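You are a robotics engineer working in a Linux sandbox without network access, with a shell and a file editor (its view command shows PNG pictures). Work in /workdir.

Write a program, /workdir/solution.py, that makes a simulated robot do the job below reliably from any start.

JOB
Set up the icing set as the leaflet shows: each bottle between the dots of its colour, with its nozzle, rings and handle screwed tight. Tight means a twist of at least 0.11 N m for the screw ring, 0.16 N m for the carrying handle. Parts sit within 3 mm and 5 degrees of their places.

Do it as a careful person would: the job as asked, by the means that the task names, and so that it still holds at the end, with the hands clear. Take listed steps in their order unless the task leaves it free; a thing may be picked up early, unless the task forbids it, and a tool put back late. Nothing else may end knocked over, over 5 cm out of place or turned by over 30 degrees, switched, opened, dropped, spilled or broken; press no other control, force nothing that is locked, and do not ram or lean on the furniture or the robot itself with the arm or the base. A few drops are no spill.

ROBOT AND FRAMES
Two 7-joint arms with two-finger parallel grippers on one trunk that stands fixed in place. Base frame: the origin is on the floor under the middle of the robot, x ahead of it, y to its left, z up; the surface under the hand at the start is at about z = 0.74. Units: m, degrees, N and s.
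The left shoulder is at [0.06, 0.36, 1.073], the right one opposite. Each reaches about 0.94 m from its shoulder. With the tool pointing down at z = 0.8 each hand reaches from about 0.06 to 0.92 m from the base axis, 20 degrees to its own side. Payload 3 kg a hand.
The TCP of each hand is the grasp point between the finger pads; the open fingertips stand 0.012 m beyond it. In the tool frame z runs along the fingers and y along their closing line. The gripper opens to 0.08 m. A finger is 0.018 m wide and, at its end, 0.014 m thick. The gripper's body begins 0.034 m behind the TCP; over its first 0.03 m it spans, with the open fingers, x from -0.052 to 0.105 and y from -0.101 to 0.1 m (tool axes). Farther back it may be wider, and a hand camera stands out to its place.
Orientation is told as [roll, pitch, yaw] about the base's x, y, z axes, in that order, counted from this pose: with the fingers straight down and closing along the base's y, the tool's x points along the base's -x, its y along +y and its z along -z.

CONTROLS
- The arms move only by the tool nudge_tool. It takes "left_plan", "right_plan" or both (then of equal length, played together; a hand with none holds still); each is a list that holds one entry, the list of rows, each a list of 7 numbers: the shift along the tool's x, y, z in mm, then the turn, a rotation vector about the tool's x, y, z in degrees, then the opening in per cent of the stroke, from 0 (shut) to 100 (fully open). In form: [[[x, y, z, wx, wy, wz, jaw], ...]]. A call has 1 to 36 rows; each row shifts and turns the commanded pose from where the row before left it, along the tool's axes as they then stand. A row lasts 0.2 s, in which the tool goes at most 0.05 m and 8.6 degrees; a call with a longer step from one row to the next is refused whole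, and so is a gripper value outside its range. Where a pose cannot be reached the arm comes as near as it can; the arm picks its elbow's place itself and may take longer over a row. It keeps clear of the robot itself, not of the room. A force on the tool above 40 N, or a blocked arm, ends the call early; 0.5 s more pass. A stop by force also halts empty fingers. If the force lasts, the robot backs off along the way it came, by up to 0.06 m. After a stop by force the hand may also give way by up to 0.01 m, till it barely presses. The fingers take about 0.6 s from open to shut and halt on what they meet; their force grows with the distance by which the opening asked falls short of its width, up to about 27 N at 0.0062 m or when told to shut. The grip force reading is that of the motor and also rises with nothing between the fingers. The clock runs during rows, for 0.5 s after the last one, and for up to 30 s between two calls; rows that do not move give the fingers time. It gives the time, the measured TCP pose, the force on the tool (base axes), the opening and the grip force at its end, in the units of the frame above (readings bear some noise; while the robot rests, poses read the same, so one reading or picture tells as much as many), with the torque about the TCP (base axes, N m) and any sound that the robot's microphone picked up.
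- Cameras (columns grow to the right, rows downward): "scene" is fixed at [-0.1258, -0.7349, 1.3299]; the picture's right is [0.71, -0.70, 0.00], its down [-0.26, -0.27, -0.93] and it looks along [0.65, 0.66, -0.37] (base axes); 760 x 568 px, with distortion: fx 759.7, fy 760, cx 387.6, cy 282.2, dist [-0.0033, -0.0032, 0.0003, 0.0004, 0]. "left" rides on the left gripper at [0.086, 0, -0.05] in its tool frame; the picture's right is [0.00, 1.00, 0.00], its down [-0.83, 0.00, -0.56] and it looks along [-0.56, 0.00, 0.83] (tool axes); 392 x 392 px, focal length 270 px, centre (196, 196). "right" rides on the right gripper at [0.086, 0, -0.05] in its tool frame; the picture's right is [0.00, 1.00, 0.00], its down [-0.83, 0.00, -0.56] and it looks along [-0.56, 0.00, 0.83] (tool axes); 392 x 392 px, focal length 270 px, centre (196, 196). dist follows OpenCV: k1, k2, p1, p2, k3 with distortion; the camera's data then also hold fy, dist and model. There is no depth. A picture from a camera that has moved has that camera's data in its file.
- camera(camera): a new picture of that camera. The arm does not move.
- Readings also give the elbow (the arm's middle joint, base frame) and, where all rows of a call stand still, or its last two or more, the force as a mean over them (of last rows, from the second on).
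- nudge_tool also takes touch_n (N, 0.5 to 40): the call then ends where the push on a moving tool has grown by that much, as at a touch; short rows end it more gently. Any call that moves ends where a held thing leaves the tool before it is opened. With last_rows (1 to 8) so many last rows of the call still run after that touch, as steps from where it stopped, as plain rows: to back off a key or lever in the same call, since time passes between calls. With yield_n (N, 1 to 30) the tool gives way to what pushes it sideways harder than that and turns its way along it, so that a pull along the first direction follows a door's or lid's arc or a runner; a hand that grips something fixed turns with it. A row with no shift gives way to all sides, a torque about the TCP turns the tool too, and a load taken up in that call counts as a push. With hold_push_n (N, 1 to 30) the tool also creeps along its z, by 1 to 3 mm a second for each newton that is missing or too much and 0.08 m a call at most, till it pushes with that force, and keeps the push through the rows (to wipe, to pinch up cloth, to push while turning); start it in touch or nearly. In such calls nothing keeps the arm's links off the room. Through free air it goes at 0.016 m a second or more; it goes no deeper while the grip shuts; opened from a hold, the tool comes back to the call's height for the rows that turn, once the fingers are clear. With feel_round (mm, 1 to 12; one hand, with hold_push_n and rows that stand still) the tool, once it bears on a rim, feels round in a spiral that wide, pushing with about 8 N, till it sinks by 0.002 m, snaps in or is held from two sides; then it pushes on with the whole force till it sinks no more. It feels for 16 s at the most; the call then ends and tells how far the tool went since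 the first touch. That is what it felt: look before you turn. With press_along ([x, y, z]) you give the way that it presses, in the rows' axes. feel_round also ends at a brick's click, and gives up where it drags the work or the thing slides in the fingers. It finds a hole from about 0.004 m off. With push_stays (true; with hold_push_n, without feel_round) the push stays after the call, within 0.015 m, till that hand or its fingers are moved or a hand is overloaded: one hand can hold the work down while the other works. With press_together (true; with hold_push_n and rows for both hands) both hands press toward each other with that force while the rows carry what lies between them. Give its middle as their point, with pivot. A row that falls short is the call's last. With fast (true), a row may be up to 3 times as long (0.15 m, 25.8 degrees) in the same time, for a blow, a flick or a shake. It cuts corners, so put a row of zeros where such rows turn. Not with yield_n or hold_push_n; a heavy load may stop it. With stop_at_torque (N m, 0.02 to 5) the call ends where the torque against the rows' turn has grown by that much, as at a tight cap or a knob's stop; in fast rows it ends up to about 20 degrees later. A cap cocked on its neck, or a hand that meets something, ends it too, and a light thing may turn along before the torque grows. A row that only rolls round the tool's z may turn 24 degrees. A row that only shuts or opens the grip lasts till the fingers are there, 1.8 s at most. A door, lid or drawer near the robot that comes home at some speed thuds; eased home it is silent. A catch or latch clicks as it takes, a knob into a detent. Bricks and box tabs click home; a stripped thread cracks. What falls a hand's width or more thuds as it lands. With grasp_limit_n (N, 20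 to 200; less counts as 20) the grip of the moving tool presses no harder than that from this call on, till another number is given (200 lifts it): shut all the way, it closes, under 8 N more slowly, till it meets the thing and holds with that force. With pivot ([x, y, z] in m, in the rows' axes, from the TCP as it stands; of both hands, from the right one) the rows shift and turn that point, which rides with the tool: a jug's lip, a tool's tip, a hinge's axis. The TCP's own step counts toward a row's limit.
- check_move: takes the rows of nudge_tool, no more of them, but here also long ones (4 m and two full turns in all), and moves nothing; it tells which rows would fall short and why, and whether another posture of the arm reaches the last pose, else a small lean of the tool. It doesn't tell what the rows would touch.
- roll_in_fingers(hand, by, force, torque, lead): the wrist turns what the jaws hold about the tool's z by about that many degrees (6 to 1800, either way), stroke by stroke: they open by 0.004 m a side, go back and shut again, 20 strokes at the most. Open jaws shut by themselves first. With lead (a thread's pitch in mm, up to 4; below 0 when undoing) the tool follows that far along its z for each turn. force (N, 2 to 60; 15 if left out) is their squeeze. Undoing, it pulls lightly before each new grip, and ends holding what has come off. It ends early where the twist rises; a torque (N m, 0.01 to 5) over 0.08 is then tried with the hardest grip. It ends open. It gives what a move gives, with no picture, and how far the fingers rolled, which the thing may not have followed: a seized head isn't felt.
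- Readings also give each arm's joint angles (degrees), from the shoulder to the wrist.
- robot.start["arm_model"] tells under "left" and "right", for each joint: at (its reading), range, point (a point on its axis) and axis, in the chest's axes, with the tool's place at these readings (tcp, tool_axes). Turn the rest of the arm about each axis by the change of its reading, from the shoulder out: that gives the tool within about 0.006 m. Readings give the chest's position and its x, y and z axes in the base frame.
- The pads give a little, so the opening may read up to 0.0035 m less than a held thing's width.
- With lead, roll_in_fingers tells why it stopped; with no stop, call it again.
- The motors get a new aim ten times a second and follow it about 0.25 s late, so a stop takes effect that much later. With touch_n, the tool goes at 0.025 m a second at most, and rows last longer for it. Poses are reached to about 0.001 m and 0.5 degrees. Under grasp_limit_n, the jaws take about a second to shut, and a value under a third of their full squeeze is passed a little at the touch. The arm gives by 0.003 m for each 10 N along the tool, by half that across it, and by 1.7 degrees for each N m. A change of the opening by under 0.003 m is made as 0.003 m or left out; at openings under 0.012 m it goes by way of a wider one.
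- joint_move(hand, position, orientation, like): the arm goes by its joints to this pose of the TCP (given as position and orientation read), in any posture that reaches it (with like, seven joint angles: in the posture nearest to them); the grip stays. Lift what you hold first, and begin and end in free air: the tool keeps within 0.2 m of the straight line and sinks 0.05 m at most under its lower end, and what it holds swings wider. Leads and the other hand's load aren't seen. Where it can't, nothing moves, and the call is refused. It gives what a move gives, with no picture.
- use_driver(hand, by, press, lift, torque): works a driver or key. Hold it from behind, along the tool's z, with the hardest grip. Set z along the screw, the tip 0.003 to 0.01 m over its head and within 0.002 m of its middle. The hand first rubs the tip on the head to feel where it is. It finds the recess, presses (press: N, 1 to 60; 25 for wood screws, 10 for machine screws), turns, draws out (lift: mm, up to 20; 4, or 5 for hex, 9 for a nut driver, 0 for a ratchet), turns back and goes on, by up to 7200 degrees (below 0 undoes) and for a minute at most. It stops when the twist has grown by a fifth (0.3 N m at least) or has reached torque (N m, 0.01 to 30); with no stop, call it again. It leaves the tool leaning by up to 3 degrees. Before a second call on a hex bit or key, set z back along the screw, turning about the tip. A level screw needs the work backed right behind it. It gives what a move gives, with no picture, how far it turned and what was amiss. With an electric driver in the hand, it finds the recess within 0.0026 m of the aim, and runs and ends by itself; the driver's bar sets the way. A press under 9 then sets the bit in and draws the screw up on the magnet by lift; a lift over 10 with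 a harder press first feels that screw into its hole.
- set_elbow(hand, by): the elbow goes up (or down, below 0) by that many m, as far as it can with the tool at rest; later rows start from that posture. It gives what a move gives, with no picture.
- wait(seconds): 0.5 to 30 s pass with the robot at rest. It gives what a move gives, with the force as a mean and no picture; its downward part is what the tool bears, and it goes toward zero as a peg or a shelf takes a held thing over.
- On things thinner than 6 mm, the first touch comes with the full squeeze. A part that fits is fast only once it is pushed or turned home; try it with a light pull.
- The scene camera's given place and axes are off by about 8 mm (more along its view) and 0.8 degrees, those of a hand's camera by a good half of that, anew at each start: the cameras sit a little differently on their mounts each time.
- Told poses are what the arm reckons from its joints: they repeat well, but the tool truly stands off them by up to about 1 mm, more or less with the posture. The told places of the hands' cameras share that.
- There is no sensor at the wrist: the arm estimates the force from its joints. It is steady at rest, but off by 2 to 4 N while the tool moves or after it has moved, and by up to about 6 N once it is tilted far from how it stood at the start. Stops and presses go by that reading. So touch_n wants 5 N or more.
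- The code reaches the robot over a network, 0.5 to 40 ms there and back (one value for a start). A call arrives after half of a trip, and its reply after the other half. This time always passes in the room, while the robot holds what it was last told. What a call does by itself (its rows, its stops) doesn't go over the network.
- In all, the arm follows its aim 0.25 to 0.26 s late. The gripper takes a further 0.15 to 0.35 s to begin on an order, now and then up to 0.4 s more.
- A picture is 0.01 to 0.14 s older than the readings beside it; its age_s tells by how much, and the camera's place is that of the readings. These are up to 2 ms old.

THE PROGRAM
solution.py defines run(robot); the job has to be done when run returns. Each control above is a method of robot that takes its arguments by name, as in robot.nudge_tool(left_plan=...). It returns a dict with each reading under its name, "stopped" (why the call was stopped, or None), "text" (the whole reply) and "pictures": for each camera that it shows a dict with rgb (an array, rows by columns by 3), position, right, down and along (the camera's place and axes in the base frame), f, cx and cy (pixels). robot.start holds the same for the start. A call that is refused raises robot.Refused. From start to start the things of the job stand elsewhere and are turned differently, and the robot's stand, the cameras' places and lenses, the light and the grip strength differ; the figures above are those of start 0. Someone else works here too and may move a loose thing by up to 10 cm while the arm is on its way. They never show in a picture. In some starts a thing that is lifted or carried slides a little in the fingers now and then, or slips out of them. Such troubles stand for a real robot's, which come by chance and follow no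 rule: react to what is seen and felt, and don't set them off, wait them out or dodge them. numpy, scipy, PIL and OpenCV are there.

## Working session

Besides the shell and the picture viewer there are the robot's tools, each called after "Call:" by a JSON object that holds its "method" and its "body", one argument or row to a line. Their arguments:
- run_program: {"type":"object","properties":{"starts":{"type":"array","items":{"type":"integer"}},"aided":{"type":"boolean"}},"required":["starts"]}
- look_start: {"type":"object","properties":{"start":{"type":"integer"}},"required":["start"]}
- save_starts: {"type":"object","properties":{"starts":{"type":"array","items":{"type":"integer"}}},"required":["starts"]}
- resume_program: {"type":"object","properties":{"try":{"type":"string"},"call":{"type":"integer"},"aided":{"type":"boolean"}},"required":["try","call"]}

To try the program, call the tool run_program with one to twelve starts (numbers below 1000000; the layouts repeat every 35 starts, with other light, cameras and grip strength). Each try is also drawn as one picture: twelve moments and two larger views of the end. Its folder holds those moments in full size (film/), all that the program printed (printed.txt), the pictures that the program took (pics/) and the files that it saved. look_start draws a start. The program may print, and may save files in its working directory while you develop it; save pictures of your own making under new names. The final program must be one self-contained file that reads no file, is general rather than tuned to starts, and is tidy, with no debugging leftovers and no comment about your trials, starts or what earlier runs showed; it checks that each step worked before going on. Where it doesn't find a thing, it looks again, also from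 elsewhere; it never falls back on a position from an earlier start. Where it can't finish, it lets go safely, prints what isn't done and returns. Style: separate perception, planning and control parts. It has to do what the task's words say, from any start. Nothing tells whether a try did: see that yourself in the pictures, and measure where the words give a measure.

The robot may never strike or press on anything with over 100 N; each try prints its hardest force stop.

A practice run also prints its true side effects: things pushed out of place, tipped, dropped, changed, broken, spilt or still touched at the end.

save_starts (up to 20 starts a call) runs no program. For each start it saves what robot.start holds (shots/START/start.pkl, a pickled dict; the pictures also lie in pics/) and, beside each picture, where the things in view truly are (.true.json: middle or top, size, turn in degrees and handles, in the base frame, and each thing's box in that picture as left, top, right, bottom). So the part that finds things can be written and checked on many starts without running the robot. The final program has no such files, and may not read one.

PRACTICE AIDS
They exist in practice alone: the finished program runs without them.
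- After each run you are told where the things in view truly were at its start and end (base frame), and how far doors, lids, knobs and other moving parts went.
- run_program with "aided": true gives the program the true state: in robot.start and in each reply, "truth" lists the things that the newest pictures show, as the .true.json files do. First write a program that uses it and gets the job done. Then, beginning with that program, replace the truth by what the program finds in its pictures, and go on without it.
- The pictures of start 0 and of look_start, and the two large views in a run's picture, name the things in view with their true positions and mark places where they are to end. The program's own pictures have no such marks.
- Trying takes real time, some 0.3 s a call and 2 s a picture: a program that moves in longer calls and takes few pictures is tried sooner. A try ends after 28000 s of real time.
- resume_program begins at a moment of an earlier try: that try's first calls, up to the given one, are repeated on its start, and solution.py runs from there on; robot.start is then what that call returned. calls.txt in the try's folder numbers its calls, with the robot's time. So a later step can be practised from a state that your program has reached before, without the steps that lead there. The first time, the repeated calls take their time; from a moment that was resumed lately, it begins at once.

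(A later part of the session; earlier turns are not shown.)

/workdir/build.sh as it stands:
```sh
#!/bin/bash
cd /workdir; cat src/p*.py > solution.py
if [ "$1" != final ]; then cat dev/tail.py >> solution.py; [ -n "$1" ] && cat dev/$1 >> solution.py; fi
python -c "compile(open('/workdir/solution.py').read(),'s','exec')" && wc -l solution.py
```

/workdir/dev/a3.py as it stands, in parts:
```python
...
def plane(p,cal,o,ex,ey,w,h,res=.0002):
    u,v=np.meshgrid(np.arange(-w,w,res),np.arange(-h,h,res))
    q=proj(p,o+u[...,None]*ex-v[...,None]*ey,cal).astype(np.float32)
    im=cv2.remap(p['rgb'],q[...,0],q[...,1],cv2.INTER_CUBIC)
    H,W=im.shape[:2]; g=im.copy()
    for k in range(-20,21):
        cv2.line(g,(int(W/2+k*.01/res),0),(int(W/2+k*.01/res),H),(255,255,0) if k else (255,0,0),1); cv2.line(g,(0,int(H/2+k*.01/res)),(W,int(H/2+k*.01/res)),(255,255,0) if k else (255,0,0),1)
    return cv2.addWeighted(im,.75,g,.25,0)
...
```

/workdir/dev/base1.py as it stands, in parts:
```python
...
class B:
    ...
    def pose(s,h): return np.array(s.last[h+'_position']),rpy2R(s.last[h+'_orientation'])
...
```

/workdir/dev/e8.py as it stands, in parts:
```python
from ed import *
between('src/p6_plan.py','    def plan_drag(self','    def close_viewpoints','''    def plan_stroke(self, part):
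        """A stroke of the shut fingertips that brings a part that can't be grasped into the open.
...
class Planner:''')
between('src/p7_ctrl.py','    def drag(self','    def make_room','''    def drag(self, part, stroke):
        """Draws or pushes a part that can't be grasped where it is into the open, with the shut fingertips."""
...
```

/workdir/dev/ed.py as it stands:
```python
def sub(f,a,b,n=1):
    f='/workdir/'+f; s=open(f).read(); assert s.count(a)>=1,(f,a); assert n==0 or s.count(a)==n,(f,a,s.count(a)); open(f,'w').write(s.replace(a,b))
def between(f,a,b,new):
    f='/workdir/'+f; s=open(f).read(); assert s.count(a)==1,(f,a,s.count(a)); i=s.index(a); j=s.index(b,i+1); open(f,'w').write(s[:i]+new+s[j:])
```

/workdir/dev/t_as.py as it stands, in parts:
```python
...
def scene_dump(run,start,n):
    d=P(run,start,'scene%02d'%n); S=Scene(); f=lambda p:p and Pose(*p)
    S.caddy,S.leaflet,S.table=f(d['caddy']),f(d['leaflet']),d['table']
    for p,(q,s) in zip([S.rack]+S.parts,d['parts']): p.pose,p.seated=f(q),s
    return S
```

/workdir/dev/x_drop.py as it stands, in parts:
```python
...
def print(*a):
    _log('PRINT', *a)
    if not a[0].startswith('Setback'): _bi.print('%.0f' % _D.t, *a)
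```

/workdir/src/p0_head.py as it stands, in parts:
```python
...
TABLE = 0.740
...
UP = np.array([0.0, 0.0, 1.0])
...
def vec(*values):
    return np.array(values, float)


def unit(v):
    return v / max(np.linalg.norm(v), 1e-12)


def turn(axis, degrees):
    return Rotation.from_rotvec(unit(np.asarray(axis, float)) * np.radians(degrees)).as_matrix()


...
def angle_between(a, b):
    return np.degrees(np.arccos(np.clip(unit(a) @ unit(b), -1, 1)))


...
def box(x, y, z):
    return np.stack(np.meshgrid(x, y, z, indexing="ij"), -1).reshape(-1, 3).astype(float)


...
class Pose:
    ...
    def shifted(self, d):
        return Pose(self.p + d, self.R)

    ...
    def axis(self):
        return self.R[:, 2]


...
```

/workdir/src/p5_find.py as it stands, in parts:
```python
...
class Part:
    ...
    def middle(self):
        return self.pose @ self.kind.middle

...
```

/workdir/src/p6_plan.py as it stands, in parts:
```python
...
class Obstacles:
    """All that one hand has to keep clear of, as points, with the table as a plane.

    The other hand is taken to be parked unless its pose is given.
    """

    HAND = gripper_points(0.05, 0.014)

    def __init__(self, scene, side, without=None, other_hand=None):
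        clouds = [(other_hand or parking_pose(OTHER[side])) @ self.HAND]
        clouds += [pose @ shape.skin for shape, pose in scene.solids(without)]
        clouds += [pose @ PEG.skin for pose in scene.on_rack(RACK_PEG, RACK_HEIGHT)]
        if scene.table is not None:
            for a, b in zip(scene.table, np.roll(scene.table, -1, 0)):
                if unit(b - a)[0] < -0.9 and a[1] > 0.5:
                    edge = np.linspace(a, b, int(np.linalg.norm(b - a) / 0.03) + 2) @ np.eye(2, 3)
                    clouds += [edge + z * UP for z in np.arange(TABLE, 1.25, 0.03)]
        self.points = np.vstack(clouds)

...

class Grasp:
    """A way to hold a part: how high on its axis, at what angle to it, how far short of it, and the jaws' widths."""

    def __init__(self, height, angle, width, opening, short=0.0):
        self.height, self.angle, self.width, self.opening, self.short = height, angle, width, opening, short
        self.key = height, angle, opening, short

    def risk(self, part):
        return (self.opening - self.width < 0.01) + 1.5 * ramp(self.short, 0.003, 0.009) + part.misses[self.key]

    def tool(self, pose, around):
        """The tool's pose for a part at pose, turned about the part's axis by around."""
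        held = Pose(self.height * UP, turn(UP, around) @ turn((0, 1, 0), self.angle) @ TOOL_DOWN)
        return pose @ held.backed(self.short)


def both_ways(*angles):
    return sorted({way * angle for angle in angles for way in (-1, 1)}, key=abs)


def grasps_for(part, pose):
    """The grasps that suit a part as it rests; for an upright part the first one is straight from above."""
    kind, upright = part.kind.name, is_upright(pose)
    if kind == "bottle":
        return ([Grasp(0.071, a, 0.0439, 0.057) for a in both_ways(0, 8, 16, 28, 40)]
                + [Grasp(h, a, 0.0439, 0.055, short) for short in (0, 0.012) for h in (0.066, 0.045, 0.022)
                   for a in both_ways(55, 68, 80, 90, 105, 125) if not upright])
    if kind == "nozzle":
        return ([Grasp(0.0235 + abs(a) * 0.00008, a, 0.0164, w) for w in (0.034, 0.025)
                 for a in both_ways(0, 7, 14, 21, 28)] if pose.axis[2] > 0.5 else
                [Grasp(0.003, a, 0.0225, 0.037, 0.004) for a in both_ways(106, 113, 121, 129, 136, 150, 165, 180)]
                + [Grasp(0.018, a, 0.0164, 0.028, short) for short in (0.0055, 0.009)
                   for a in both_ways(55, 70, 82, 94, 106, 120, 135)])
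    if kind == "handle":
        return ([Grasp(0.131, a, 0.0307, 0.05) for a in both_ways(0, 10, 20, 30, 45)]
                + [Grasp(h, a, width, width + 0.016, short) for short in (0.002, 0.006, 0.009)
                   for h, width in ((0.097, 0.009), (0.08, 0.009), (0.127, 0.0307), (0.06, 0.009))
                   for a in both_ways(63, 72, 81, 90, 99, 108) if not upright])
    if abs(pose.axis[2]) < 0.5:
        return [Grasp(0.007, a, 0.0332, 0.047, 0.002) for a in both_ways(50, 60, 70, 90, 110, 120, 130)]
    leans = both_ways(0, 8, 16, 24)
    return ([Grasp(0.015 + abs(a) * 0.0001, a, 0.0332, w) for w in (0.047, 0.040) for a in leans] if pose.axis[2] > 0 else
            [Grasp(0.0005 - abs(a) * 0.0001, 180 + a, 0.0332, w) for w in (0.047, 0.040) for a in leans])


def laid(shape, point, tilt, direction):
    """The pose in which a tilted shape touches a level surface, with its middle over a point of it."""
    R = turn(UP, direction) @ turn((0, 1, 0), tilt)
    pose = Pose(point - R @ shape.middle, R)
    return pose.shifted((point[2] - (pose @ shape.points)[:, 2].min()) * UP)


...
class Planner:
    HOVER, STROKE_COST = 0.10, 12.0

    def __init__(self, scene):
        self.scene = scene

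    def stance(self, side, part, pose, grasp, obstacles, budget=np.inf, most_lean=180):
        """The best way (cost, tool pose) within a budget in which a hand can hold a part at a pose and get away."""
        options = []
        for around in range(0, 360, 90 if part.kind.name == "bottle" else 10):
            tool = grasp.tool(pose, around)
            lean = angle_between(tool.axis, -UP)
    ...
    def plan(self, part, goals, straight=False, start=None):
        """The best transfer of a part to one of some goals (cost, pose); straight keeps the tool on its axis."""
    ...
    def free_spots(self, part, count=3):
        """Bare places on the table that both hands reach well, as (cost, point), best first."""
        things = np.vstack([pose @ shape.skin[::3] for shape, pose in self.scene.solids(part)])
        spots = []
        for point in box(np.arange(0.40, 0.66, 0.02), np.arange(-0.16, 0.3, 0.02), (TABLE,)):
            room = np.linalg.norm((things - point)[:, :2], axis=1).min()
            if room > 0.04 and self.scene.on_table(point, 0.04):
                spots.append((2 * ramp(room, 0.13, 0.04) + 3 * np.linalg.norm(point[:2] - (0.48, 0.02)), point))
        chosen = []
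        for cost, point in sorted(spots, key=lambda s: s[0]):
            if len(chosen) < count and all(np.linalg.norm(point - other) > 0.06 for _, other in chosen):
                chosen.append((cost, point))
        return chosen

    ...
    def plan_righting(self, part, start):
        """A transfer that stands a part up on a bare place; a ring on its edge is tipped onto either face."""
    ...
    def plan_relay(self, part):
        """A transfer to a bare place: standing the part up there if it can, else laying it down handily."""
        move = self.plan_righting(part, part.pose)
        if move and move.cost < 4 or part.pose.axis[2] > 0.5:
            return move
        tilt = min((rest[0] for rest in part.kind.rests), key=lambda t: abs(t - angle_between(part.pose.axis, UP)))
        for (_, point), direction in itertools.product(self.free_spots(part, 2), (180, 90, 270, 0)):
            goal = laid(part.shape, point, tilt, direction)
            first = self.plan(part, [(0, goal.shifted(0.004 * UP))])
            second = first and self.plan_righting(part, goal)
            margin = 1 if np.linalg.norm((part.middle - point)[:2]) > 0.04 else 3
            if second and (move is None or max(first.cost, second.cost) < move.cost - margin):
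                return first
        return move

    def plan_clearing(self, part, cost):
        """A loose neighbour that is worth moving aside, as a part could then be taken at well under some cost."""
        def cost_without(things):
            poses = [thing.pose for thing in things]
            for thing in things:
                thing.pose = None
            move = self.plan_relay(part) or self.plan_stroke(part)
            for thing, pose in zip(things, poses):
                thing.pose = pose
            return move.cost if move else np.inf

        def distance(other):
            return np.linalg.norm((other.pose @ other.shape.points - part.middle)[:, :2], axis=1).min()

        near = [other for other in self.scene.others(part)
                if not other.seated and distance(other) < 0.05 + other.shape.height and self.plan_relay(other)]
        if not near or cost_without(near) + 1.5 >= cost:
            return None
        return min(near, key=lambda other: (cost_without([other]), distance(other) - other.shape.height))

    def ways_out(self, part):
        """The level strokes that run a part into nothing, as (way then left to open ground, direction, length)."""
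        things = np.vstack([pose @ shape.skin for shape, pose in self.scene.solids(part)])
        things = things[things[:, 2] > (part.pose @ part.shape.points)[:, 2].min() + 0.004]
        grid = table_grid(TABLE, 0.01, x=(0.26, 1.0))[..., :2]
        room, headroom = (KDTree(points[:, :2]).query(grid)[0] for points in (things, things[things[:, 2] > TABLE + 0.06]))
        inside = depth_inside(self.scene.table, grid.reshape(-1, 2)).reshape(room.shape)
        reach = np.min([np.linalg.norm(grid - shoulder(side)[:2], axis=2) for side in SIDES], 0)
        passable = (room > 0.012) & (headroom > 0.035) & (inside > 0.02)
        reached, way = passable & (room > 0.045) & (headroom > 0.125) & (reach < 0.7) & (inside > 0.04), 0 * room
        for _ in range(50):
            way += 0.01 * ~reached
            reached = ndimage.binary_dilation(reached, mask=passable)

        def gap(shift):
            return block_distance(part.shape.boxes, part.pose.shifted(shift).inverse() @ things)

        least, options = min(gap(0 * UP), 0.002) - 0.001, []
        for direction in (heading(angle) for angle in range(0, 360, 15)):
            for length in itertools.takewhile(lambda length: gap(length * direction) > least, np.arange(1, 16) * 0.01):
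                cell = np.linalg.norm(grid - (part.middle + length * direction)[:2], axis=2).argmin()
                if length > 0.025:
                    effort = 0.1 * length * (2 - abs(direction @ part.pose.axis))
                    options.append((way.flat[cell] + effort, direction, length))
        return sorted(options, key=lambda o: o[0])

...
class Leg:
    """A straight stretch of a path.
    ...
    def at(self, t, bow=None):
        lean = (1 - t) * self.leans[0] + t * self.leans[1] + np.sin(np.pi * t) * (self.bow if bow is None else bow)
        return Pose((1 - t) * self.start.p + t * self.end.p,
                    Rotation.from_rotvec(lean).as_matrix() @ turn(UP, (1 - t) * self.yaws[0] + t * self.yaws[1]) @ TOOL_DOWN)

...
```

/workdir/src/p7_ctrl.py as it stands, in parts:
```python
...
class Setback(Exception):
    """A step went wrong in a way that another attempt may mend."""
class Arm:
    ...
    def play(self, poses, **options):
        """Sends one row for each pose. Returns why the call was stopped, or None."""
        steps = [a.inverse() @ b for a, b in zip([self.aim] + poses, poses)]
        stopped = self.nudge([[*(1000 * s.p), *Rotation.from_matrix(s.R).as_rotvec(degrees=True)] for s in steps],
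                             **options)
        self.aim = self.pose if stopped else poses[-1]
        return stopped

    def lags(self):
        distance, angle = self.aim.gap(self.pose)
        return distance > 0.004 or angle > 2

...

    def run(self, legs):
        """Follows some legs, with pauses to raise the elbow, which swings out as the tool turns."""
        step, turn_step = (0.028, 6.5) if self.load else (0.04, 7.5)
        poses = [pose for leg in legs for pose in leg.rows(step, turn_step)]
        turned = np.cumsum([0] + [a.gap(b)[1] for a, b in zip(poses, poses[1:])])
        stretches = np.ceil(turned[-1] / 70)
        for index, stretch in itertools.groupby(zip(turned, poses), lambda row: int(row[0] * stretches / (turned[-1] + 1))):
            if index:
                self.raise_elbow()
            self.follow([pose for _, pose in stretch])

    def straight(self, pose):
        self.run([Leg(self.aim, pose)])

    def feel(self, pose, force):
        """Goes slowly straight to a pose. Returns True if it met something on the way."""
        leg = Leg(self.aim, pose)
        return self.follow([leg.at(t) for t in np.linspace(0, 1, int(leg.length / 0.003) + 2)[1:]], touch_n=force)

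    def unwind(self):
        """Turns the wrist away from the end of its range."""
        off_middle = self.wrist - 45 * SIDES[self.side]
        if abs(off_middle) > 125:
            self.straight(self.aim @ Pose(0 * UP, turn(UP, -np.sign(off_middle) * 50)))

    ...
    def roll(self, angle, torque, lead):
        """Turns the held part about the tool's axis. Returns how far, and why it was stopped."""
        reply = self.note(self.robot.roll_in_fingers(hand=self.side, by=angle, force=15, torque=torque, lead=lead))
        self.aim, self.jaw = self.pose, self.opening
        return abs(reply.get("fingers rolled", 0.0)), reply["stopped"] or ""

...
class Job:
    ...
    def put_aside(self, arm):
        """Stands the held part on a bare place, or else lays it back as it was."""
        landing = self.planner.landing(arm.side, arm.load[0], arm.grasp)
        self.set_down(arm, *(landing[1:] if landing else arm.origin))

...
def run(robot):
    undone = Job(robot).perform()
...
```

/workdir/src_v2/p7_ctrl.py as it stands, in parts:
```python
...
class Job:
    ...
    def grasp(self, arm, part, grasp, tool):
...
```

View /workdir/start0/pics/000_scene.png

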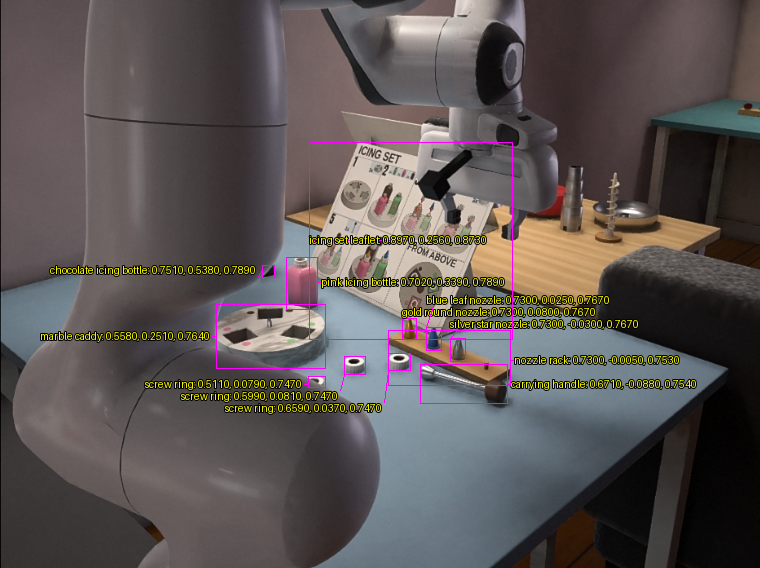

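```bash
cd /workdir; cp -r src src_v7; cd dev; cat > e1.py <<'E'
from ed import *
P6,P7='src/p6_plan.py','src/p7_ctrl.py'
between(P6,"            for a, b in zip(scene.table, np.roll(scene.table, -1, 0)):","        self.points = np.vstack(clouds)",
"""            clouds.append(box(np.arange(0, 1.0, 0.03), (scene.table[:, 1].max(),), np.arange(TABLE, 1.3, 0.03)))
""")
sub(P6,'''    """All that one hand has to keep clear of, as points, with the table as a plane.

    The other hand is taken to be parked unless its pose is given.''','''    """All that one hand has to keep clear of, as points, with the table as a plane.

    A wall stands along the table's left edge. The other hand is taken to be parked unless its pose is given.''')
between(P6,'class Grasp:','    def risk(','''class Grasp:
    """A way to hold a part: how high on its axis, at what angle to it, the jaws' widths, and how far short of it.

    spin turns the closing line from a bottle's faces to its corners.
    """

    def __init__(self, height, angle, width, opening, short=0.0, spin=0):
        self.height, self.angle, self.width, self.opening, self.short = height, angle, width, opening, short
        self.spin, self.key = spin, (height, angle, opening, short)

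''')
sub(P6,"turn(UP, around) @ turn((0, 1, 0), self.angle)","turn(UP, around + self.spin) @ turn((0, 1, 0), self.angle)")
between(P6,'    if kind == "bottle":\n        return ([Grasp(0.071','    if kind == "nozzle":','''    if kind == "bottle":
        sections = [(0.0439, 0)] + [(0.056, 45)] * int(min(abs(pose.R[2, :2])) > 0.4)
        return ([Grasp(0.071, a, 0.0439, 0.057) for a in both_ways(0, 8, 16, 28, 40)]
                + [Grasp(h, a, width, width + 0.011, short, spin) for width, spin in sections for short in (0, 0.012)
                   for h in (0.066, 0.045, 0.022) for a in both_ways(55, 68, 80, 90, 105, 125) if not upright])
''')
between(P6,'        for (_, point), direction in itertools.product(self.free_spots(part, 2), (180','    def plan_clearing','''        least = move.cost if move else np.inf
        for (_, point), direction in itertools.product(self.free_spots(part, 2), (90, 270, 180, 0)):
            goal = laid(part.shape, point, tilt, direction)
            is_near = np.linalg.norm((part.middle - point)[:2]) < 0.04
            if least > 3 and not (is_near and angle_between(part.pose.axis, goal.axis) < 40):
                first = self.plan(part, [(0, goal.shifted(0.004 * UP))])
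                second = first and self.plan_righting(part, goal)
                if second and max(first.cost, second.cost) + 1 + 2 * is_near < least:
                    move, least = first, max(first.cost, second.cost) + 1
                    least *= second.cost > 2
        return move

''')
sub(P6,"""                    effort = 0.1 * length * (2 - abs(direction @ part.pose.axis))
""","""                    effort = 0.1 * length * (2 - abs(direction @ part.pose.axis) - direction @ inward)
""")
sub(P6,"""        least, options = min(gap(0 * UP), 0.002) - 0.001, []
""","""        least, options = min(gap(0 * UP), 0.002) - 0.001, []
        inward = unit(self.HANDY - vec(*part.middle[:2], TABLE))
""")
sub(P6,"3 * np.linalg.norm(point[:2] - (0.48, 0.02))","3 * np.linalg.norm(point - self.HANDY)")
sub(P6,"    HOVER, STROKE_COST = 0.10, 12.0\n","    HOVER, STROKE_COST = 0.10, 12.0\n    HANDY = vec(0.48, 0.02, TABLE)\n")
between(P7,'    def lags(self):','    def run(self, legs):','''    def lags(self, times=1):
        distance, angle = self.aim.gap(self.pose)
        return distance > 0.004 * times or angle > 2 * times

    def follow(self, poses):
        """Moves through poses, one per row, and makes up for a small shortfall."""
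        for first in range(0, len(poses), 36):
            stopped = self.play(poses[first:first + 36])
            if self.lags():
                stopped = self.play([self.aim] * 2)
            if self.lags() and not self.lags(3):
                goal, self.aim = self.aim, self.pose
                stopped = self.play([goal] * 2)
            if stopped or self.lags():
                self.aim = self.pose
                raise Setback(stopped or f"the {self.side} arm fell short")
            self.aim = Leg(self.aim, self.pose).at(0.3)

''')
between(P7,'        return self.follow([leg.at(t) for t in np.linspace(0, 1, int(leg.length / 0.003)','    def unwind','''        poses = [leg.at(t) for t in np.linspace(0, 1, int(leg.length / 0.003) + 2)[1:]]
        for first in range(0, len(poses), 36):
            stopped = self.play(poses[first:first + 36], touch_n=force)
            if stopped and "as much as was asked" not in stopped:
                raise Setback(stopped)
            if stopped or self.lags():
                return True
        return False

''')
sub(P7,'''        """Stands the held part on a bare place, or else lays it back as it was."""
''','''        """Lifts the held part clear and stands it on a bare place, or else lays it back as it was."""
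        arm.straight(arm.aim.shifted(np.clip(1.05 - arm.aim.p[2], 0, 0.05) * UP))
''')
E
python e1.py; grep -n "def plan_relay" -A20 ../src/p6_plan.py
```

```text
302:    def plan_relay(self, part):
303-        """A transfer to a bare place: standing the part up there if it can, else laying it down handily."""
304-        move = self.plan_righting(part, part.pose)
305-        if move and move.cost < 4 or part.pose.axis[2] > 0.5:
306-            return move
307-        tilt = min((rest[0] for rest in part.kind.rests), key=lambda t: abs(t - angle_between(part.pose.axis, UP)))
308-        least = move.cost if move else np.inf
309-        for (_, point), direction in itertools.product(self.free_spots(part, 2), (90, 270, 180, 0)):
310-            goal = laid(part.shape, point, tilt, direction)
311-            is_near = np.linalg.norm((part.middle - point)[:2]) < 0.04
312-            if least > 3 and not (is_near and angle_between(part.pose.axis, goal.axis) < 40):
313-                first = self.plan(part, [(0, goal.shifted(0.004 * UP))])
314-                second = first and self.plan_righting(part, goal)
315-                if second and max(first.cost, second.cost) + 1 + 2 * is_near < least:
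316-                    move, least = first, max(first.cost, second.cost) + 1
317-                    least *= second.cost > 2
318-        return move
319-
320-    def plan_clearing(self, part, cost):
321-        """A loose neighbour that is worth moving aside, as a part could then be taken at well under some cost."""
322-        def cost_without(things):
```

```bash
cd /workdir/dev; export OMP_NUM_THREADS=1 OPENBLAS_NUM_THREADS=1; cat > e1.py <<'E'
from ed import *
P6,P7='src/p6_plan.py','src/p7_ctrl.py'
between(P6,'        least = move.cost if move else np.inf\n','    def plan_clearing','''        options = [(move.cost if move else np.inf, move)]
        for (_, point), direction in itertools.product(self.free_spots(part, 2), (90, 270, 180, 0)):
            goal = laid(part.shape, point, tilt, direction)
            is_near = np.linalg.norm((part.middle - point)[:2]) < 0.04
            if is_near and angle_between(part.pose.axis, goal.axis) < 40:
                continue
            first = self.plan(part, [(0, goal.shifted(0.004 * UP))])
            second = first and self.plan_righting(part, goal)
            if second:
                options.append((max(first.cost, second.cost) + 0.1 * second.cost + (3 if is_near else 1), first))
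                if second.cost < 2.5:
                    break
        return min(options, key=lambda o: o[0])[1]

''')
E
python e1.py; cat > t_x.py <<'E'
from t_as import *
d=lambda m:m and (m.side,round(m.cost,1),m.grasp.key,m.grasp.spin,m.goal.p.round(3).tolist(),m.goal.axis.round(2).tolist(),bool(m.onward))
for run,st,n,i in ((22,79,12,9),(22,79,9,9),(22,78,3,2),(22,78,9,2),(22,78,21,2)):
    S=scene_dump(run,st,n); part=S.parts[i]; t0=time.time()
    print(st,n,part.pose and part.middle.round(3),part.pose and d(Planner(S).plan_relay(part)),'%.0fs'%(time.time()-t0))
E
python t_x.py | sed 's/np.float64//g'
```

```text
79 12 [0.402 0.062 0.749] ('right', (1.2), (0.003, -106, 0.037, 0.004), 0, [0.4, 0.04, 0.758], [0.0, 0.96, -0.28], False) 9s
79 9 [ 0.605 -0.04   0.75 ] ('left', (4.2), (0.018, 94, 0.028, 0.009), 0, [0.4, 0.04, 0.758], [0.0, 0.96, -0.28], False) 9s
78 3 [0.556 0.303 0.768] ('left', (5.6), (0.066, 90, 0.067, 0), 45, [0.4, 0.24, 0.74], [0.0, 0.0, 1.0], False) 8s
78 9 [0.552 0.354 0.768] ('left', (5.5), (0.066, 90, 0.067, 0), 45, [0.4, 0.24, 0.74], [0.0, 0.0, 1.0], False) 8s
78 21 [0.546 0.457 0.768] ('left', (5.2), (0.066, 90, 0.067, 0), 45, [0.4, 0.24, 0.74], [0.0, 0.0, 1.0], False) 8s
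```

```bash
cd /workdir; ./build.sh
```

```text
2378 solution.py
```

Call:
{"method": "run_program", "body": {
  "starts": [78,79,80,81,82,83,84,85,86,87,88,89],
  "aided": true
}}

```text
start 78: the program ran to its end; ended at 745 s after 215 calls; force stops 0; side effects: none; picture: runs/023_start78/film.png
truly, at the start (base frame, m): marble caddy middle [0.583, 0.109, 0.764], turned 3.0 degrees; chocolate icing bottle middle [0.548, 0.453, 0.789], turned -134.0 degrees; silver star nozzle middle [0.791, -0.134, 0.767], turned -95.0 degrees; pink icing bottle middle [0.641, 0.259, 0.789], turned -98.0 degrees; gold round nozzle middle [0.799, -0.025, 0.767], turned -95.0 degrees; green icing bottle middle [0.547, 0.321, 0.789], turned -121.0 degrees; blue leaf nozzle middle [0.795, -0.079, 0.767], turned -95.0 degrees; screw ring middle [0.503, -0.068, 0.747], turned -57.0 degrees; screw ring middle [0.652, -0.037, 0.747], turned -102.0 degrees; screw ring middle [0.706, -0.149, 0.747], turned -97.0 degrees; carrying handle middle [0.765, -0.19, 0.76], turned -152.0 degrees; nozzle rack middle [0.793, -0.109, 0.753], turned -95.0 degrees; icing set leaflet middle [0.835, 0.319, 0.873], turned -95.0 degrees
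truly, at the end (base frame, m): marble caddy middle [0.583, 0.109, 0.764], turned 3.0 degrees; chocolate icing bottle middle [0.534, 0.135, 0.799], turned -116.0 degrees; silver star nozzle middle [0.534, 0.135, 0.861], turned -52.0 degrees; pink icing bottle middle [0.586, 0.054, 0.799], turned -177.0 degrees; gold round nozzle middle [0.587, 0.053, 0.861], turned -35.0 degrees; green icing bottle middle [0.63, 0.14, 0.799], turned 123.0 degrees; blue leaf nozzle middle [0.63, 0.139, 0.861], turned -24.0 degrees; screw ring middle [0.63, 0.14, 0.846], turned -52.0 degrees; screw ring middle [0.586, 0.054, 0.846], turned -127.0 degrees; screw ring middle [0.534, 0.135, 0.846], turned -41.0 degrees; carrying handle middle [0.583, 0.109, 0.845], turned 70.0 degrees
745 The icing set is assembled.
sim 745 real 1103 calls 215 views 45

start 79: the program ran to its end; ended at 789 s after 239 calls; force stops 0; side effects: none; picture: runs/023_start79/film.png
truly, at the start (base frame, m): marble caddy middle [0.619, 0.102, 0.764], turned -76.0 degrees; chocolate icing bottle middle [0.545, 0.418, 0.789], turned 84.0 degrees; silver star nozzle middle [0.733, -0.17, 0.767], turned -88.0 degrees; pink icing bottle middle [0.715, 0.263, 0.789], turned -62.0 degrees; gold round nozzle middle [0.73, -0.06, 0.767], turned -88.0 degrees; green icing bottle middle [0.631, 0.276, 0.789], turned -101.0 degrees; blue leaf nozzle middle [0.732, -0.115, 0.767], turned -88.0 degrees; screw ring middle [0.489, -0.065, 0.747], turned -78.0 degrees; screw ring middle [0.583, -0.129, 0.747], turned -111.0 degrees; screw ring middle [0.632, -0.209, 0.747], turned -113.0 degrees; carrying handle middle [0.616, -0.336, 0.754], turned 44.0 degrees; nozzle rack middle [0.733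, -0.145, 0.753], turned -88.0 degrees; icing set leaflet middle [0.869, 0.241, 0.873], turned -92.0 degrees
truly, at the end (base frame, m): marble caddy middle [0.619, 0.102, 0.764], turned -76.0 degrees; chocolate icing bottle middle [0.634, 0.156, 0.799], turned -19.0 degrees; silver star nozzle middle [0.635, 0.155, 0.861], turned -61.0 degrees; pink icing bottle middle [0.564, 0.089, 0.799], turned -166.0 degrees; gold round nozzle middle [0.564, 0.089, 0.861], turned -71.0 degrees; green icing bottle middle [0.657, 0.061, 0.799], turned -46.0 degrees; blue leaf nozzle middle [0.657, 0.061, 0.861], turned -79.0 degrees; screw ring middle [0.564, 0.089, 0.846], turned -86.0 degrees; screw ring middle [0.657, 0.061, 0.846], turned -109.0 degrees; screw ring middle [0.634, 0.156, 0.846], turned -99.0 degrees; carrying handle middle [0.619, 0.102, 0.845], turned -151.0 degrees
104 Setback: stopped in row 5 (left hand): the held thing left the tool; the commanded pose is now the measured one.
789 The icing set is assembled.
sim 789 real 1165 calls 239 views 53

start 80: the program ran to its end; ended at 1013 s after 342 calls; force stops 0; side effects: none; picture: runs/023_start80/film.png
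truly, at the start (base frame, m): marble caddy middle [0.722, 0.113, 0.764], turned -1.0 degrees; chocolate icing bottle middle [0.647, 0.352, 0.789], turned -105.0 degrees; silver star nozzle middle [0.791, -0.134, 0.767], turned -91.0 degrees; pink icing bottle middle [0.796, 0.316, 0.789], turned 106.0 degrees; gold round nozzle middle [0.792, -0.024, 0.767], turned -91.0 degrees; green icing bottle middle [0.552, 0.262, 0.789], turned -58.0 degrees; blue leaf nozzle middle [0.791, -0.079, 0.767], turned -91.0 degrees; screw ring middle [0.665, -0.044, 0.747], turned -57.0 degrees; screw ring middle [0.623, -0.156, 0.747], turned -92.0 degrees; screw ring middle [0.727, -0.108, 0.747], turned -85.0 degrees; carrying handle middle [0.79, -0.192, 0.824], turned -91.0 degrees; nozzle rack middle [0.791, -0.109, 0.753], turned -91.0 degrees; icing set leaflet middle [0.953, 0.223, 0.873], turned -93.0 degrees
truly, at the end (base frame, m): marble caddy middle [0.722, 0.113, 0.764], turned -1.0 degrees; chocolate icing bottle middle [0.674, 0.142, 0.799], turned -121.0 degrees; silver star nozzle middle [0.674, 0.142, 0.861], turned 31.0 degrees; pink icing bottle middle [0.72, 0.057, 0.799], turned 89.0 degrees; gold round nozzle middle [0.721, 0.057, 0.861], turned -100.0 degrees; green icing bottle middle [0.771, 0.14, 0.799], turned -150.0 degrees; blue leaf nozzle middle [0.771, 0.14, 0.861], turned -17.0 degrees; screw ring middle [0.72, 0.057, 0.846], turned -163.0 degrees; screw ring middle [0.674, 0.142, 0.846], turned -81.0 degrees; screw ring middle [0.771, 0.14, 0.846], turned 33.0 degrees; carrying handle middle [0.722, 0.113, 0.845], turned -51.0 degrees
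208 Setback: stopped in row 8 (right hand): the held thing left the tool; the commanded pose is now the measured one.
1013 The icing set is assembled.
sim 1013 real 1466 calls 342 views 70

start 81: the program ran to its end; ended at 709 s after 194 calls; force stops 0; side effects: none; picture: runs/023_start81/film.png
truly, at the start (base frame, m): marble caddy middle [0.553, 0.191, 0.764], turned -178.0 degrees; chocolate icing bottle middle [0.639, 0.557, 0.789], turned -19.0 degrees; silver star nozzle middle [0.785, -0.045, 0.767], turned -86.0 degrees; pink icing bottle middle [0.728, 0.317, 0.789], turned -172.0 degrees; gold round nozzle middle [0.777, 0.065, 0.767], turned -86.0 degrees; green icing bottle middle [0.71, 0.393, 0.789], turned -4.0 degrees; blue leaf nozzle middle [0.781, 0.01, 0.767], turned -86.0 degrees; screw ring middle [0.699, 0.117, 0.747], turned -79.0 degrees; screw ring middle [0.524, -0.024, 0.747], turned 174.0 degrees; screw ring middle [0.628, -0.108, 0.747], turned -68.0 degrees; carrying handle middle [0.789, -0.102, 0.824], turned -86.0 degrees; nozzle rack middle [0.783, -0.02, 0.753], turned -86.0 degrees
truly, at the end (base frame, m): marble caddy middle [0.553, 0.191, 0.764], turned -178.0 degrees; chocolate icing bottle middle [0.602, 0.165, 0.799], turned -28.0 degrees; silver star nozzle middle [0.602, 0.165, 0.861], turned 172.0 degrees; pink icing bottle middle [0.551, 0.247, 0.799], turned 94.0 degrees; gold round nozzle middle [0.551, 0.246, 0.861], turned -87.0 degrees; green icing bottle middle [0.505, 0.161, 0.799], turned 32.0 degrees; blue leaf nozzle middle [0.505, 0.161, 0.861], turned 174.0 degrees; screw ring middle [0.551, 0.247, 0.846], turned 36.0 degrees; screw ring middle [0.505, 0.161,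 0.846], turned 167.0 degrees; screw ring middle [0.602, 0.165, 0.846], turned -64.0 degrees; carrying handle middle [0.553, 0.191, 0.845], turned -53.0 degrees
36 Setback: the pink bottle is hemmed in.
709 The icing set is assembled.
sim 709 real 1065 calls 194 views 41

start 82: the program ran to its end; ended at 736 s after 198 calls; force stops 0; side effects: none; picture: runs/023_start82/film.png
truly, at the start (base frame, m): marble caddy middle [0.501, 0.269, 0.764], turned -89.0 degrees; chocolate icing bottle middle [0.514, 0.542, 0.789], turned -103.0 degrees; silver star nozzle middle [0.669, -0.083, 0.767], turned -101.0 degrees; pink icing bottle middle [0.624, 0.475, 0.789], turned 172.0 degrees; gold round nozzle middle [0.691, 0.025, 0.767], turned -101.0 degrees; green icing bottle middle [0.641, 0.308, 0.789], turned -108.0 degrees; blue leaf nozzle middle [0.68, -0.029, 0.767], turned -101.0 degrees; screw ring middle [0.48, 0.125, 0.747], turned -121.0 degrees; screw ring middle [0.585, 0.049, 0.747], turned -177.0 degrees; screw ring middle [0.589, -0.027, 0.747], turned 171.0 degrees; carrying handle middle [0.658, -0.139, 0.824], turned -101.0 degrees; nozzle rack middle [0.674, -0.058, 0.753], turned -101.0 degrees; icing set leaflet middle [0.836, 0.361, 0.873], turned -99.0 degrees
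truly, at the end (base frame, m): marble caddy middle [0.501, 0.27, 0.764], turned -89.0 degrees; chocolate icing bottle middle [0.528, 0.319, 0.799], turned 152.0 degrees; silver star nozzle middle [0.528, 0.319, 0.861], turned -101.0 degrees; pink icing bottle middle [0.446, 0.268, 0.799], turned -178.0 degrees; gold round nozzle middle [0.445, 0.268, 0.861], turned -71.0 degrees; green icing bottle middle [0.53, 0.222, 0.799], turned -149.0 degrees; blue leaf nozzle middle [0.529, 0.222, 0.861], turned -34.0 degrees; screw ring middle [0.446, 0.268, 0.846], turned -125.0 degrees; screw ring middle [0.53, 0.222, 0.846], turned -171.0 degrees; screw ring middle [0.528, 0.319, 0.846], turned -162.0 degrees; carrying handle middle [0.501, 0.27, 0.845], turned -61.0 degrees
736 The icing set is assembled.
sim 736 real 1118 calls 198 views 41

start 83: the program ran to its end; ended at 779 s after 232 calls; force stops 0; side effects: none; picture: runs/023_start83/film.png
truly, at the start (base frame, m): marble caddy middle [0.539, 0.084, 0.764], turned -89.0 degrees; chocolate icing bottle middle [0.611, 0.336, 0.789], turned 96.0 degrees; silver star nozzle middle [0.76, -0.181, 0.767], turned -88.0 degrees; pink icing bottle middle [0.745, 0.174, 0.789], turned -53.0 degrees; gold round nozzle middle [0.756, -0.071, 0.767], turned -88.0 degrees; green icing bottle middle [0.767, 0.28, 0.789], turned -73.0 degrees; blue leaf nozzle middle [0.758, -0.126, 0.767], turned -88.0 degrees; screw ring middle [0.784, 0.005, 0.747], turned -120.0 degrees; screw ring middle [0.585, -0.115, 0.747], turned -142.0 degrees; screw ring middle [0.671, -0.204, 0.747], turned -89.0 degrees; carrying handle middle [0.738, -0.259, 0.759], turned -141.0 degrees; nozzle rack middle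 [0.759, -0.156, 0.753], turned -88.0 degrees; icing set leaflet middle [0.942, 0.139, 0.873], turned -84.0 degrees
truly, at the end (base frame, m): marble caddy middle [0.539, 0.084, 0.764], turned -89.0 degrees; chocolate icing bottle middle [0.566, 0.133, 0.799], turned 61.0 degrees; silver star nozzle middle [0.567, 0.133, 0.861], turned -58.0 degrees; pink icing bottle middle [0.483, 0.083, 0.799], turned -89.0 degrees; gold round nozzle middle [0.483, 0.083, 0.861], turned -65.0 degrees; green icing bottle middle [0.567, 0.035, 0.799], turned -149.0 degrees; blue leaf nozzle middle [0.568, 0.036, 0.861], turned -69.0 degrees; screw ring middle [0.567, 0.035, 0.846], turned -152.0 degrees; screw ring middle [0.483, 0.083, 0.846], turned -148.0 degrees; screw ring middle [0.566, 0.133, 0.846], turned -5.0 degrees; carrying handle middle [0.539, 0.084, 0.845], turned 30.0 degrees
326 Setback: the fingers did not close on the ring.
779 The icing set is assembled.
sim 779 real 1122 calls 232 views 50

start 84: the program ran to its end; ended at 698 s after 196 calls; force stops 0; side effects: none; picture: runs/023_start84/film.png
truly, at the start (base frame, m): marble caddy middle [0.516, 0.118, 0.764], turned 2.0 degrees; chocolate icing bottle middle [0.64, 0.421, 0.789], turned -9.0 degrees; silver star nozzle middle [0.684, -0.127, 0.767], turned -89.0 degrees; pink icing bottle middle [0.678, 0.181, 0.789], turned -86.0 degrees; gold round nozzle middle [0.681, -0.017, 0.767], turned -89.0 degrees; green icing bottle middle [0.671, 0.262, 0.789], turned -116.0 degrees; blue leaf nozzle middle [0.683, -0.072, 0.767], turned -89.0 degrees; screw ring middle [0.52, -0.047, 0.747], turned -133.0 degrees; screw ring middle [0.528, -0.155, 0.747], turned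 -100.0 degrees; screw ring middle [0.57, -0.238, 0.747], turned -117.0 degrees; carrying handle middle [0.685, -0.185, 0.824], turned -89.0 degrees; icing set leaflet middle [0.857, 0.129, 0.873], turned -92.0 degrees; nozzle rack middle [0.683, -0.102, 0.753], turned -89.0 degrees
truly, at the end (base frame, m): marble caddy middle [0.516, 0.118, 0.764], turned 2.0 degrees; chocolate icing bottle middle [0.466, 0.145, 0.799], turned -29.0 degrees; silver star nozzle middle [0.465, 0.145, 0.861], turned -120.0 degrees; pink icing bottle middle [0.517, 0.062, 0.799], turned -89.0 degrees; gold round nozzle middle [0.518, 0.062, 0.861], turned -43.0 degrees; green icing bottle middle [0.563, 0.148, 0.799], turned 121.0 degrees; blue leaf nozzle middle [0.562, 0.148, 0.861], turned -45.0 degrees; screw ring middle [0.517, 0.062, 0.846], turned -139.0 degrees; screw ring middle [0.563, 0.148, 0.846], turned -95.0 degrees; screw ring middle [0.466, 0.145, 0.846], turned -94.0 degrees; carrying handle middle [0.516, 0.118, 0.845], turned -58.0 degrees
698 The icing set is assembled.
sim 698 real 1049 calls 196 views 41

start 85: the program ran to its end; ended at 738 s after 211 calls; force stops 0; side effects: none; picture: runs/023_start85/film.png
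truly, at the start (base frame, m): marble caddy middle [0.719, 0.113, 0.764], turned 2.0 degrees; chocolate icing bottle middle [0.69, 0.407, 0.789], turned 46.0 degrees; silver star nozzle middle [0.814, -0.201, 0.767], turned -79.0 degrees; pink icing bottle middle [0.771, 0.316, 0.789], turned -93.0 degrees; gold round nozzle middle [0.793, -0.093, 0.767], turned -79.0 degrees; green icing bottle middle [0.656, 0.32, 0.789], turned 179.0 degrees; blue leaf nozzle middle [0.804, -0.147, 0.767], turned -79.0 degrees; screw ring middle [0.698, -0.045, 0.747], turned 0.0 degrees; screw ring middle [0.631, -0.079, 0.747], turned -116.0 degrees; screw ring middle [0.592, -0.155, 0.747], turned -103.0 degrees; carrying handle middle [0.826, -0.257, 0.824], turned -79.0 degrees; icing set leaflet middle [0.96, 0.195, 0.873], turned -86.0 degrees; nozzle rack middle [0.809, -0.176, 0.753], turned -79.0 degrees
truly, at the end (base frame, m): marble caddy middle [0.719, 0.113, 0.764], turned 2.0 degrees; chocolate icing bottle middle [0.669, 0.139, 0.799], turned 62.0 degrees; silver star nozzle middle [0.669, 0.139, 0.861], turned 62.0 degrees; pink icing bottle middle [0.721, 0.057, 0.799], turned -178.0 degrees; gold round nozzle middle [0.72, 0.057, 0.861], turned -58.0 degrees; green icing bottle middle [0.766, 0.143, 0.799], turned 122.0 degrees; blue leaf nozzle middle [0.766, 0.144, 0.861], turned 0.0 degrees; screw ring middle [0.721, 0.057, 0.846], turned -168.0 degrees; screw ring middle [0.766, 0.143, 0.846], turned -104.0 degrees; screw ring middle [0.669, 0.139, 0.846], turned -89.0 degrees; carrying handle middle [0.719, 0.113, 0.845], turned -22.0 degrees
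738 The icing set is assembled.
sim 738 real 1119 calls 211 views 43

start 86: the program ran to its end; ended at 932 s after 283 calls; force stops 0; side effects: none; picture: runs/023_start86/film.png
truly, at the start (base frame, m): marble caddy middle [0.553, 0.073, 0.764], turned -113.0 degrees; chocolate icing bottle middle [0.663, 0.365, 0.789], turned -85.0 degrees; silver star nozzle middle [0.831, -0.209, 0.767], turned -69.0 degrees; pink icing bottle middle [0.769, 0.173, 0.789], turned 167.0 degrees; gold round nozzle middle [0.791, -0.107, 0.767], turned -69.0 degrees; green icing bottle middle [0.768, 0.274, 0.789], turned 56.0 degrees; blue leaf nozzle middle [0.811, -0.158, 0.767], turned -69.0 degrees; screw ring middle [0.717, -0.014, 0.747], turned 142.0 degrees; screw ring middle [0.599, -0.214, 0.747], turned -84.0 degrees; screw ring middle [0.698, -0.258, 0.747], turned -68.0 degrees; carrying handle middle [0.852, -0.263, 0.824], turned -69.0 degrees; icing set leaflet middle [0.951, 0.167, 0.873], turned -87.0 degrees
truly, at the end (base frame, m): marble caddy middle [0.553, 0.073, 0.764], turned -113.0 degrees; chocolate icing bottle middle [0.598, 0.106, 0.799], turned -142.0 degrees; silver star nozzle middle [0.598, 0.106, 0.861], turned 108.0 degrees; pink icing bottle middle [0.502, 0.095, 0.799], turned -112.0 degrees; gold round nozzle middle [0.502, 0.094, 0.861], turned -42.0 degrees; green icing bottle middle [0.56, 0.017, 0.799], turned 8.0 degrees; blue leaf nozzle middle [0.56, 0.017, 0.861], turned -46.0 degrees; screw ring middle [0.502, 0.095, 0.846], turned 128.0 degrees; screw ring middle [0.56, 0.017, 0.846], turned -78.0 degrees; screw ring middle [0.598, 0.106, 0.846], turned -42.0 degrees; carrying handle middle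 [0.553, 0.073, 0.845], turned -104.0 degrees
243 Setback: stopped in row 3 (left hand): the held thing left the tool; the commanded pose is now the measured one.
932 The icing set is assembled.
sim 932 real 1448 calls 283 views 68

start 87: the program ran to its end; ended at 738 s after 208 calls; force stops 0; side effects: none; picture: runs/023_start87/film.png
truly, at the start (base frame, m): marble caddy middle [0.649, 0.205, 0.764], turned 8.0 degrees; chocolate icing bottle middle [0.608, 0.497, 0.789], turned 23.0 degrees; silver star nozzle middle [0.805, -0.013, 0.767], turned -88.0 degrees; pink icing bottle middle [0.808, 0.356, 0.789], turned 174.0 degrees; gold round nozzle middle [0.8, 0.097, 0.767], turned -88.0 degrees; green icing bottle middle [0.616, 0.367, 0.789], turned -75.0 degrees; blue leaf nozzle middle [0.803, 0.042, 0.767], turned -88.0 degrees; screw ring middle [0.613, 0.042, 0.747], turned -88.0 degrees; screw ring middle [0.67, 0.065, 0.747], turned -83.0 degrees; screw ring middle [0.716, -0.052, 0.747], turned -119.0 degrees; carrying handle middle [0.807, -0.071, 0.824], turned -88.0 degrees; nozzle rack middle [0.804, 0.012, 0.753], turned -88.0 degrees
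truly, at the end (base frame, m): marble caddy middle [0.649, 0.205, 0.764], turned 8.0 degrees; chocolate icing bottle middle [0.596, 0.226, 0.799], turned 68.0 degrees; silver star nozzle middle [0.597, 0.226, 0.861], turned -37.0 degrees; pink icing bottle middle [0.657, 0.15, 0.799], turned 99.0 degrees; gold round nozzle middle [0.657, 0.149, 0.861], turned -99.0 degrees; green icing bottle middle [0.692, 0.24, 0.799], turned 128.0 degrees; blue leaf nozzle middle [0.692, 0.241, 0.861], turned -127.0 degrees; screw ring middle [0.692, 0.24, 0.846], turned 174.0 degrees; screw ring middle [0.657, 0.15, 0.846], turned -97.0 degrees; screw ring middle [0.596, 0.226, 0.846], turned -105.0 degrees; carrying handle middle [0.649, 0.205, 0.845], turned 13.0 degrees
738 The icing set is assembled.
sim 738 real 1102 calls 208 views 43

start 88: the program ran to its end; ended at 750 s after 220 calls; force stops 0; side effects: none; picture: runs/023_start88/film.png
truly, at the start (base frame, m): marble caddy middle [0.614, 0.088, 0.764], turned -85.0 degrees; chocolate icing bottle middle [0.633, 0.459, 0.789], turned 17.0 degrees; silver star nozzle middle [0.671, -0.191, 0.767], turned -81.0 degrees; pink icing bottle middle [0.689, 0.275, 0.789], turned -63.0 degrees; gold round nozzle middle [0.653, -0.082, 0.767], turned -81.0 degrees; green icing bottle middle [0.51, 0.265, 0.789], turned 99.0 degrees; blue leaf nozzle middle [0.662, -0.137, 0.767], turned -81.0 degrees; screw ring middle [0.468, 0.025, 0.747], turned -170.0 degrees; screw ring middle [0.458, -0.06, 0.747], turned -65.0 degrees; screw ring middle [0.596, -0.224, 0.747], turned -80.0 degrees; carrying handle middle [0.668, -0.277, 0.759], turned -107.0 degrees; nozzle rack middle [0.667,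 -0.166, 0.753], turned -81.0 degrees; icing set leaflet middle [0.861, 0.199, 0.873], turned -91.0 degrees
truly, at the end (base frame, m): marble caddy middle [0.614, 0.088, 0.764], turned -85.0 degrees; chocolate icing bottle middle [0.638, 0.139, 0.799], turned -25.0 degrees; silver star nozzle middle [0.639, 0.139, 0.861], turned -50.0 degrees; pink icing bottle middle [0.559, 0.084, 0.799], turned -85.0 degrees; gold round nozzle middle [0.559, 0.084, 0.861], turned -60.0 degrees; green icing bottle middle [0.646, 0.043, 0.799], turned 125.0 degrees; blue leaf nozzle middle [0.646, 0.042, 0.861], turned -72.0 degrees; screw ring middle [0.559, 0.084, 0.846], turned -155.0 degrees; screw ring middle [0.646, 0.043, 0.846], turned -61.0 degrees; screw ring middle [0.638, 0.139, 0.846], turned 24.0 degrees; carrying handle middle [0.614, 0.088, 0.845], turned -130.0 degrees
750 The icing set is assembled.
sim 750 real 1117 calls 220 views 45

start 89: the program ran to its end; ended at 678 s after 192 calls; force stops 0; side effects: none; picture: runs/023_start89/film.png
truly, at the start (base frame, m): marble caddy middle [0.542, 0.218, 0.764], turned 7.0 degrees; chocolate icing bottle middle [0.654, 0.45, 0.789], turned -118.0 degrees; silver star nozzle middle [0.704, -0.079, 0.767], turned -102.0 degrees; pink icing bottle middle [0.639, 0.373, 0.789], turned -70.0 degrees; gold round nozzle middle [0.726, 0.029, 0.767], turned -102.0 degrees; green icing bottle middle [0.511, 0.394, 0.789], turned -112.0 degrees; blue leaf nozzle middle [0.715, -0.025, 0.767], turned -102.0 degrees; screw ring middle [0.446, 0.046, 0.747], turned -69.0 degrees; screw ring middle [0.498, -0.032, 0.747], turned -158.0 degrees; screw ring middle [0.586, -0.09, 0.747],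 turned 79.0 degrees; carrying handle middle [0.692, -0.136, 0.824], turned -102.0 degrees; nozzle rack middle [0.709, -0.054, 0.753], turned -102.0 degrees
truly, at the end (base frame, m): marble caddy middle [0.542, 0.218, 0.764], turned 7.0 degrees; chocolate icing bottle middle [0.491, 0.24, 0.799], turned -112.0 degrees; silver star nozzle middle [0.49, 0.241, 0.861], turned -121.0 degrees; pink icing bottle middle [0.549, 0.163, 0.799], turned 7.0 degrees; gold round nozzle middle [0.549, 0.163, 0.861], turned -99.0 degrees; green icing bottle middle [0.587, 0.251, 0.799], turned 127.0 degrees; blue leaf nozzle middle [0.587, 0.251, 0.861], turned -80.0 degrees; screw ring middle [0.549, 0.163, 0.846], turned -90.0 degrees; screw ring middle [0.587, 0.251, 0.846], turned -149.0 degrees; screw ring middle [0.491, 0.24, 0.846], turned 79.0 degrees; carrying handle middle [0.542, 0.218, 0.845], turned -58.0 degrees
678 The icing set is assembled.
sim 678 real 1059 calls 192 views 41
```

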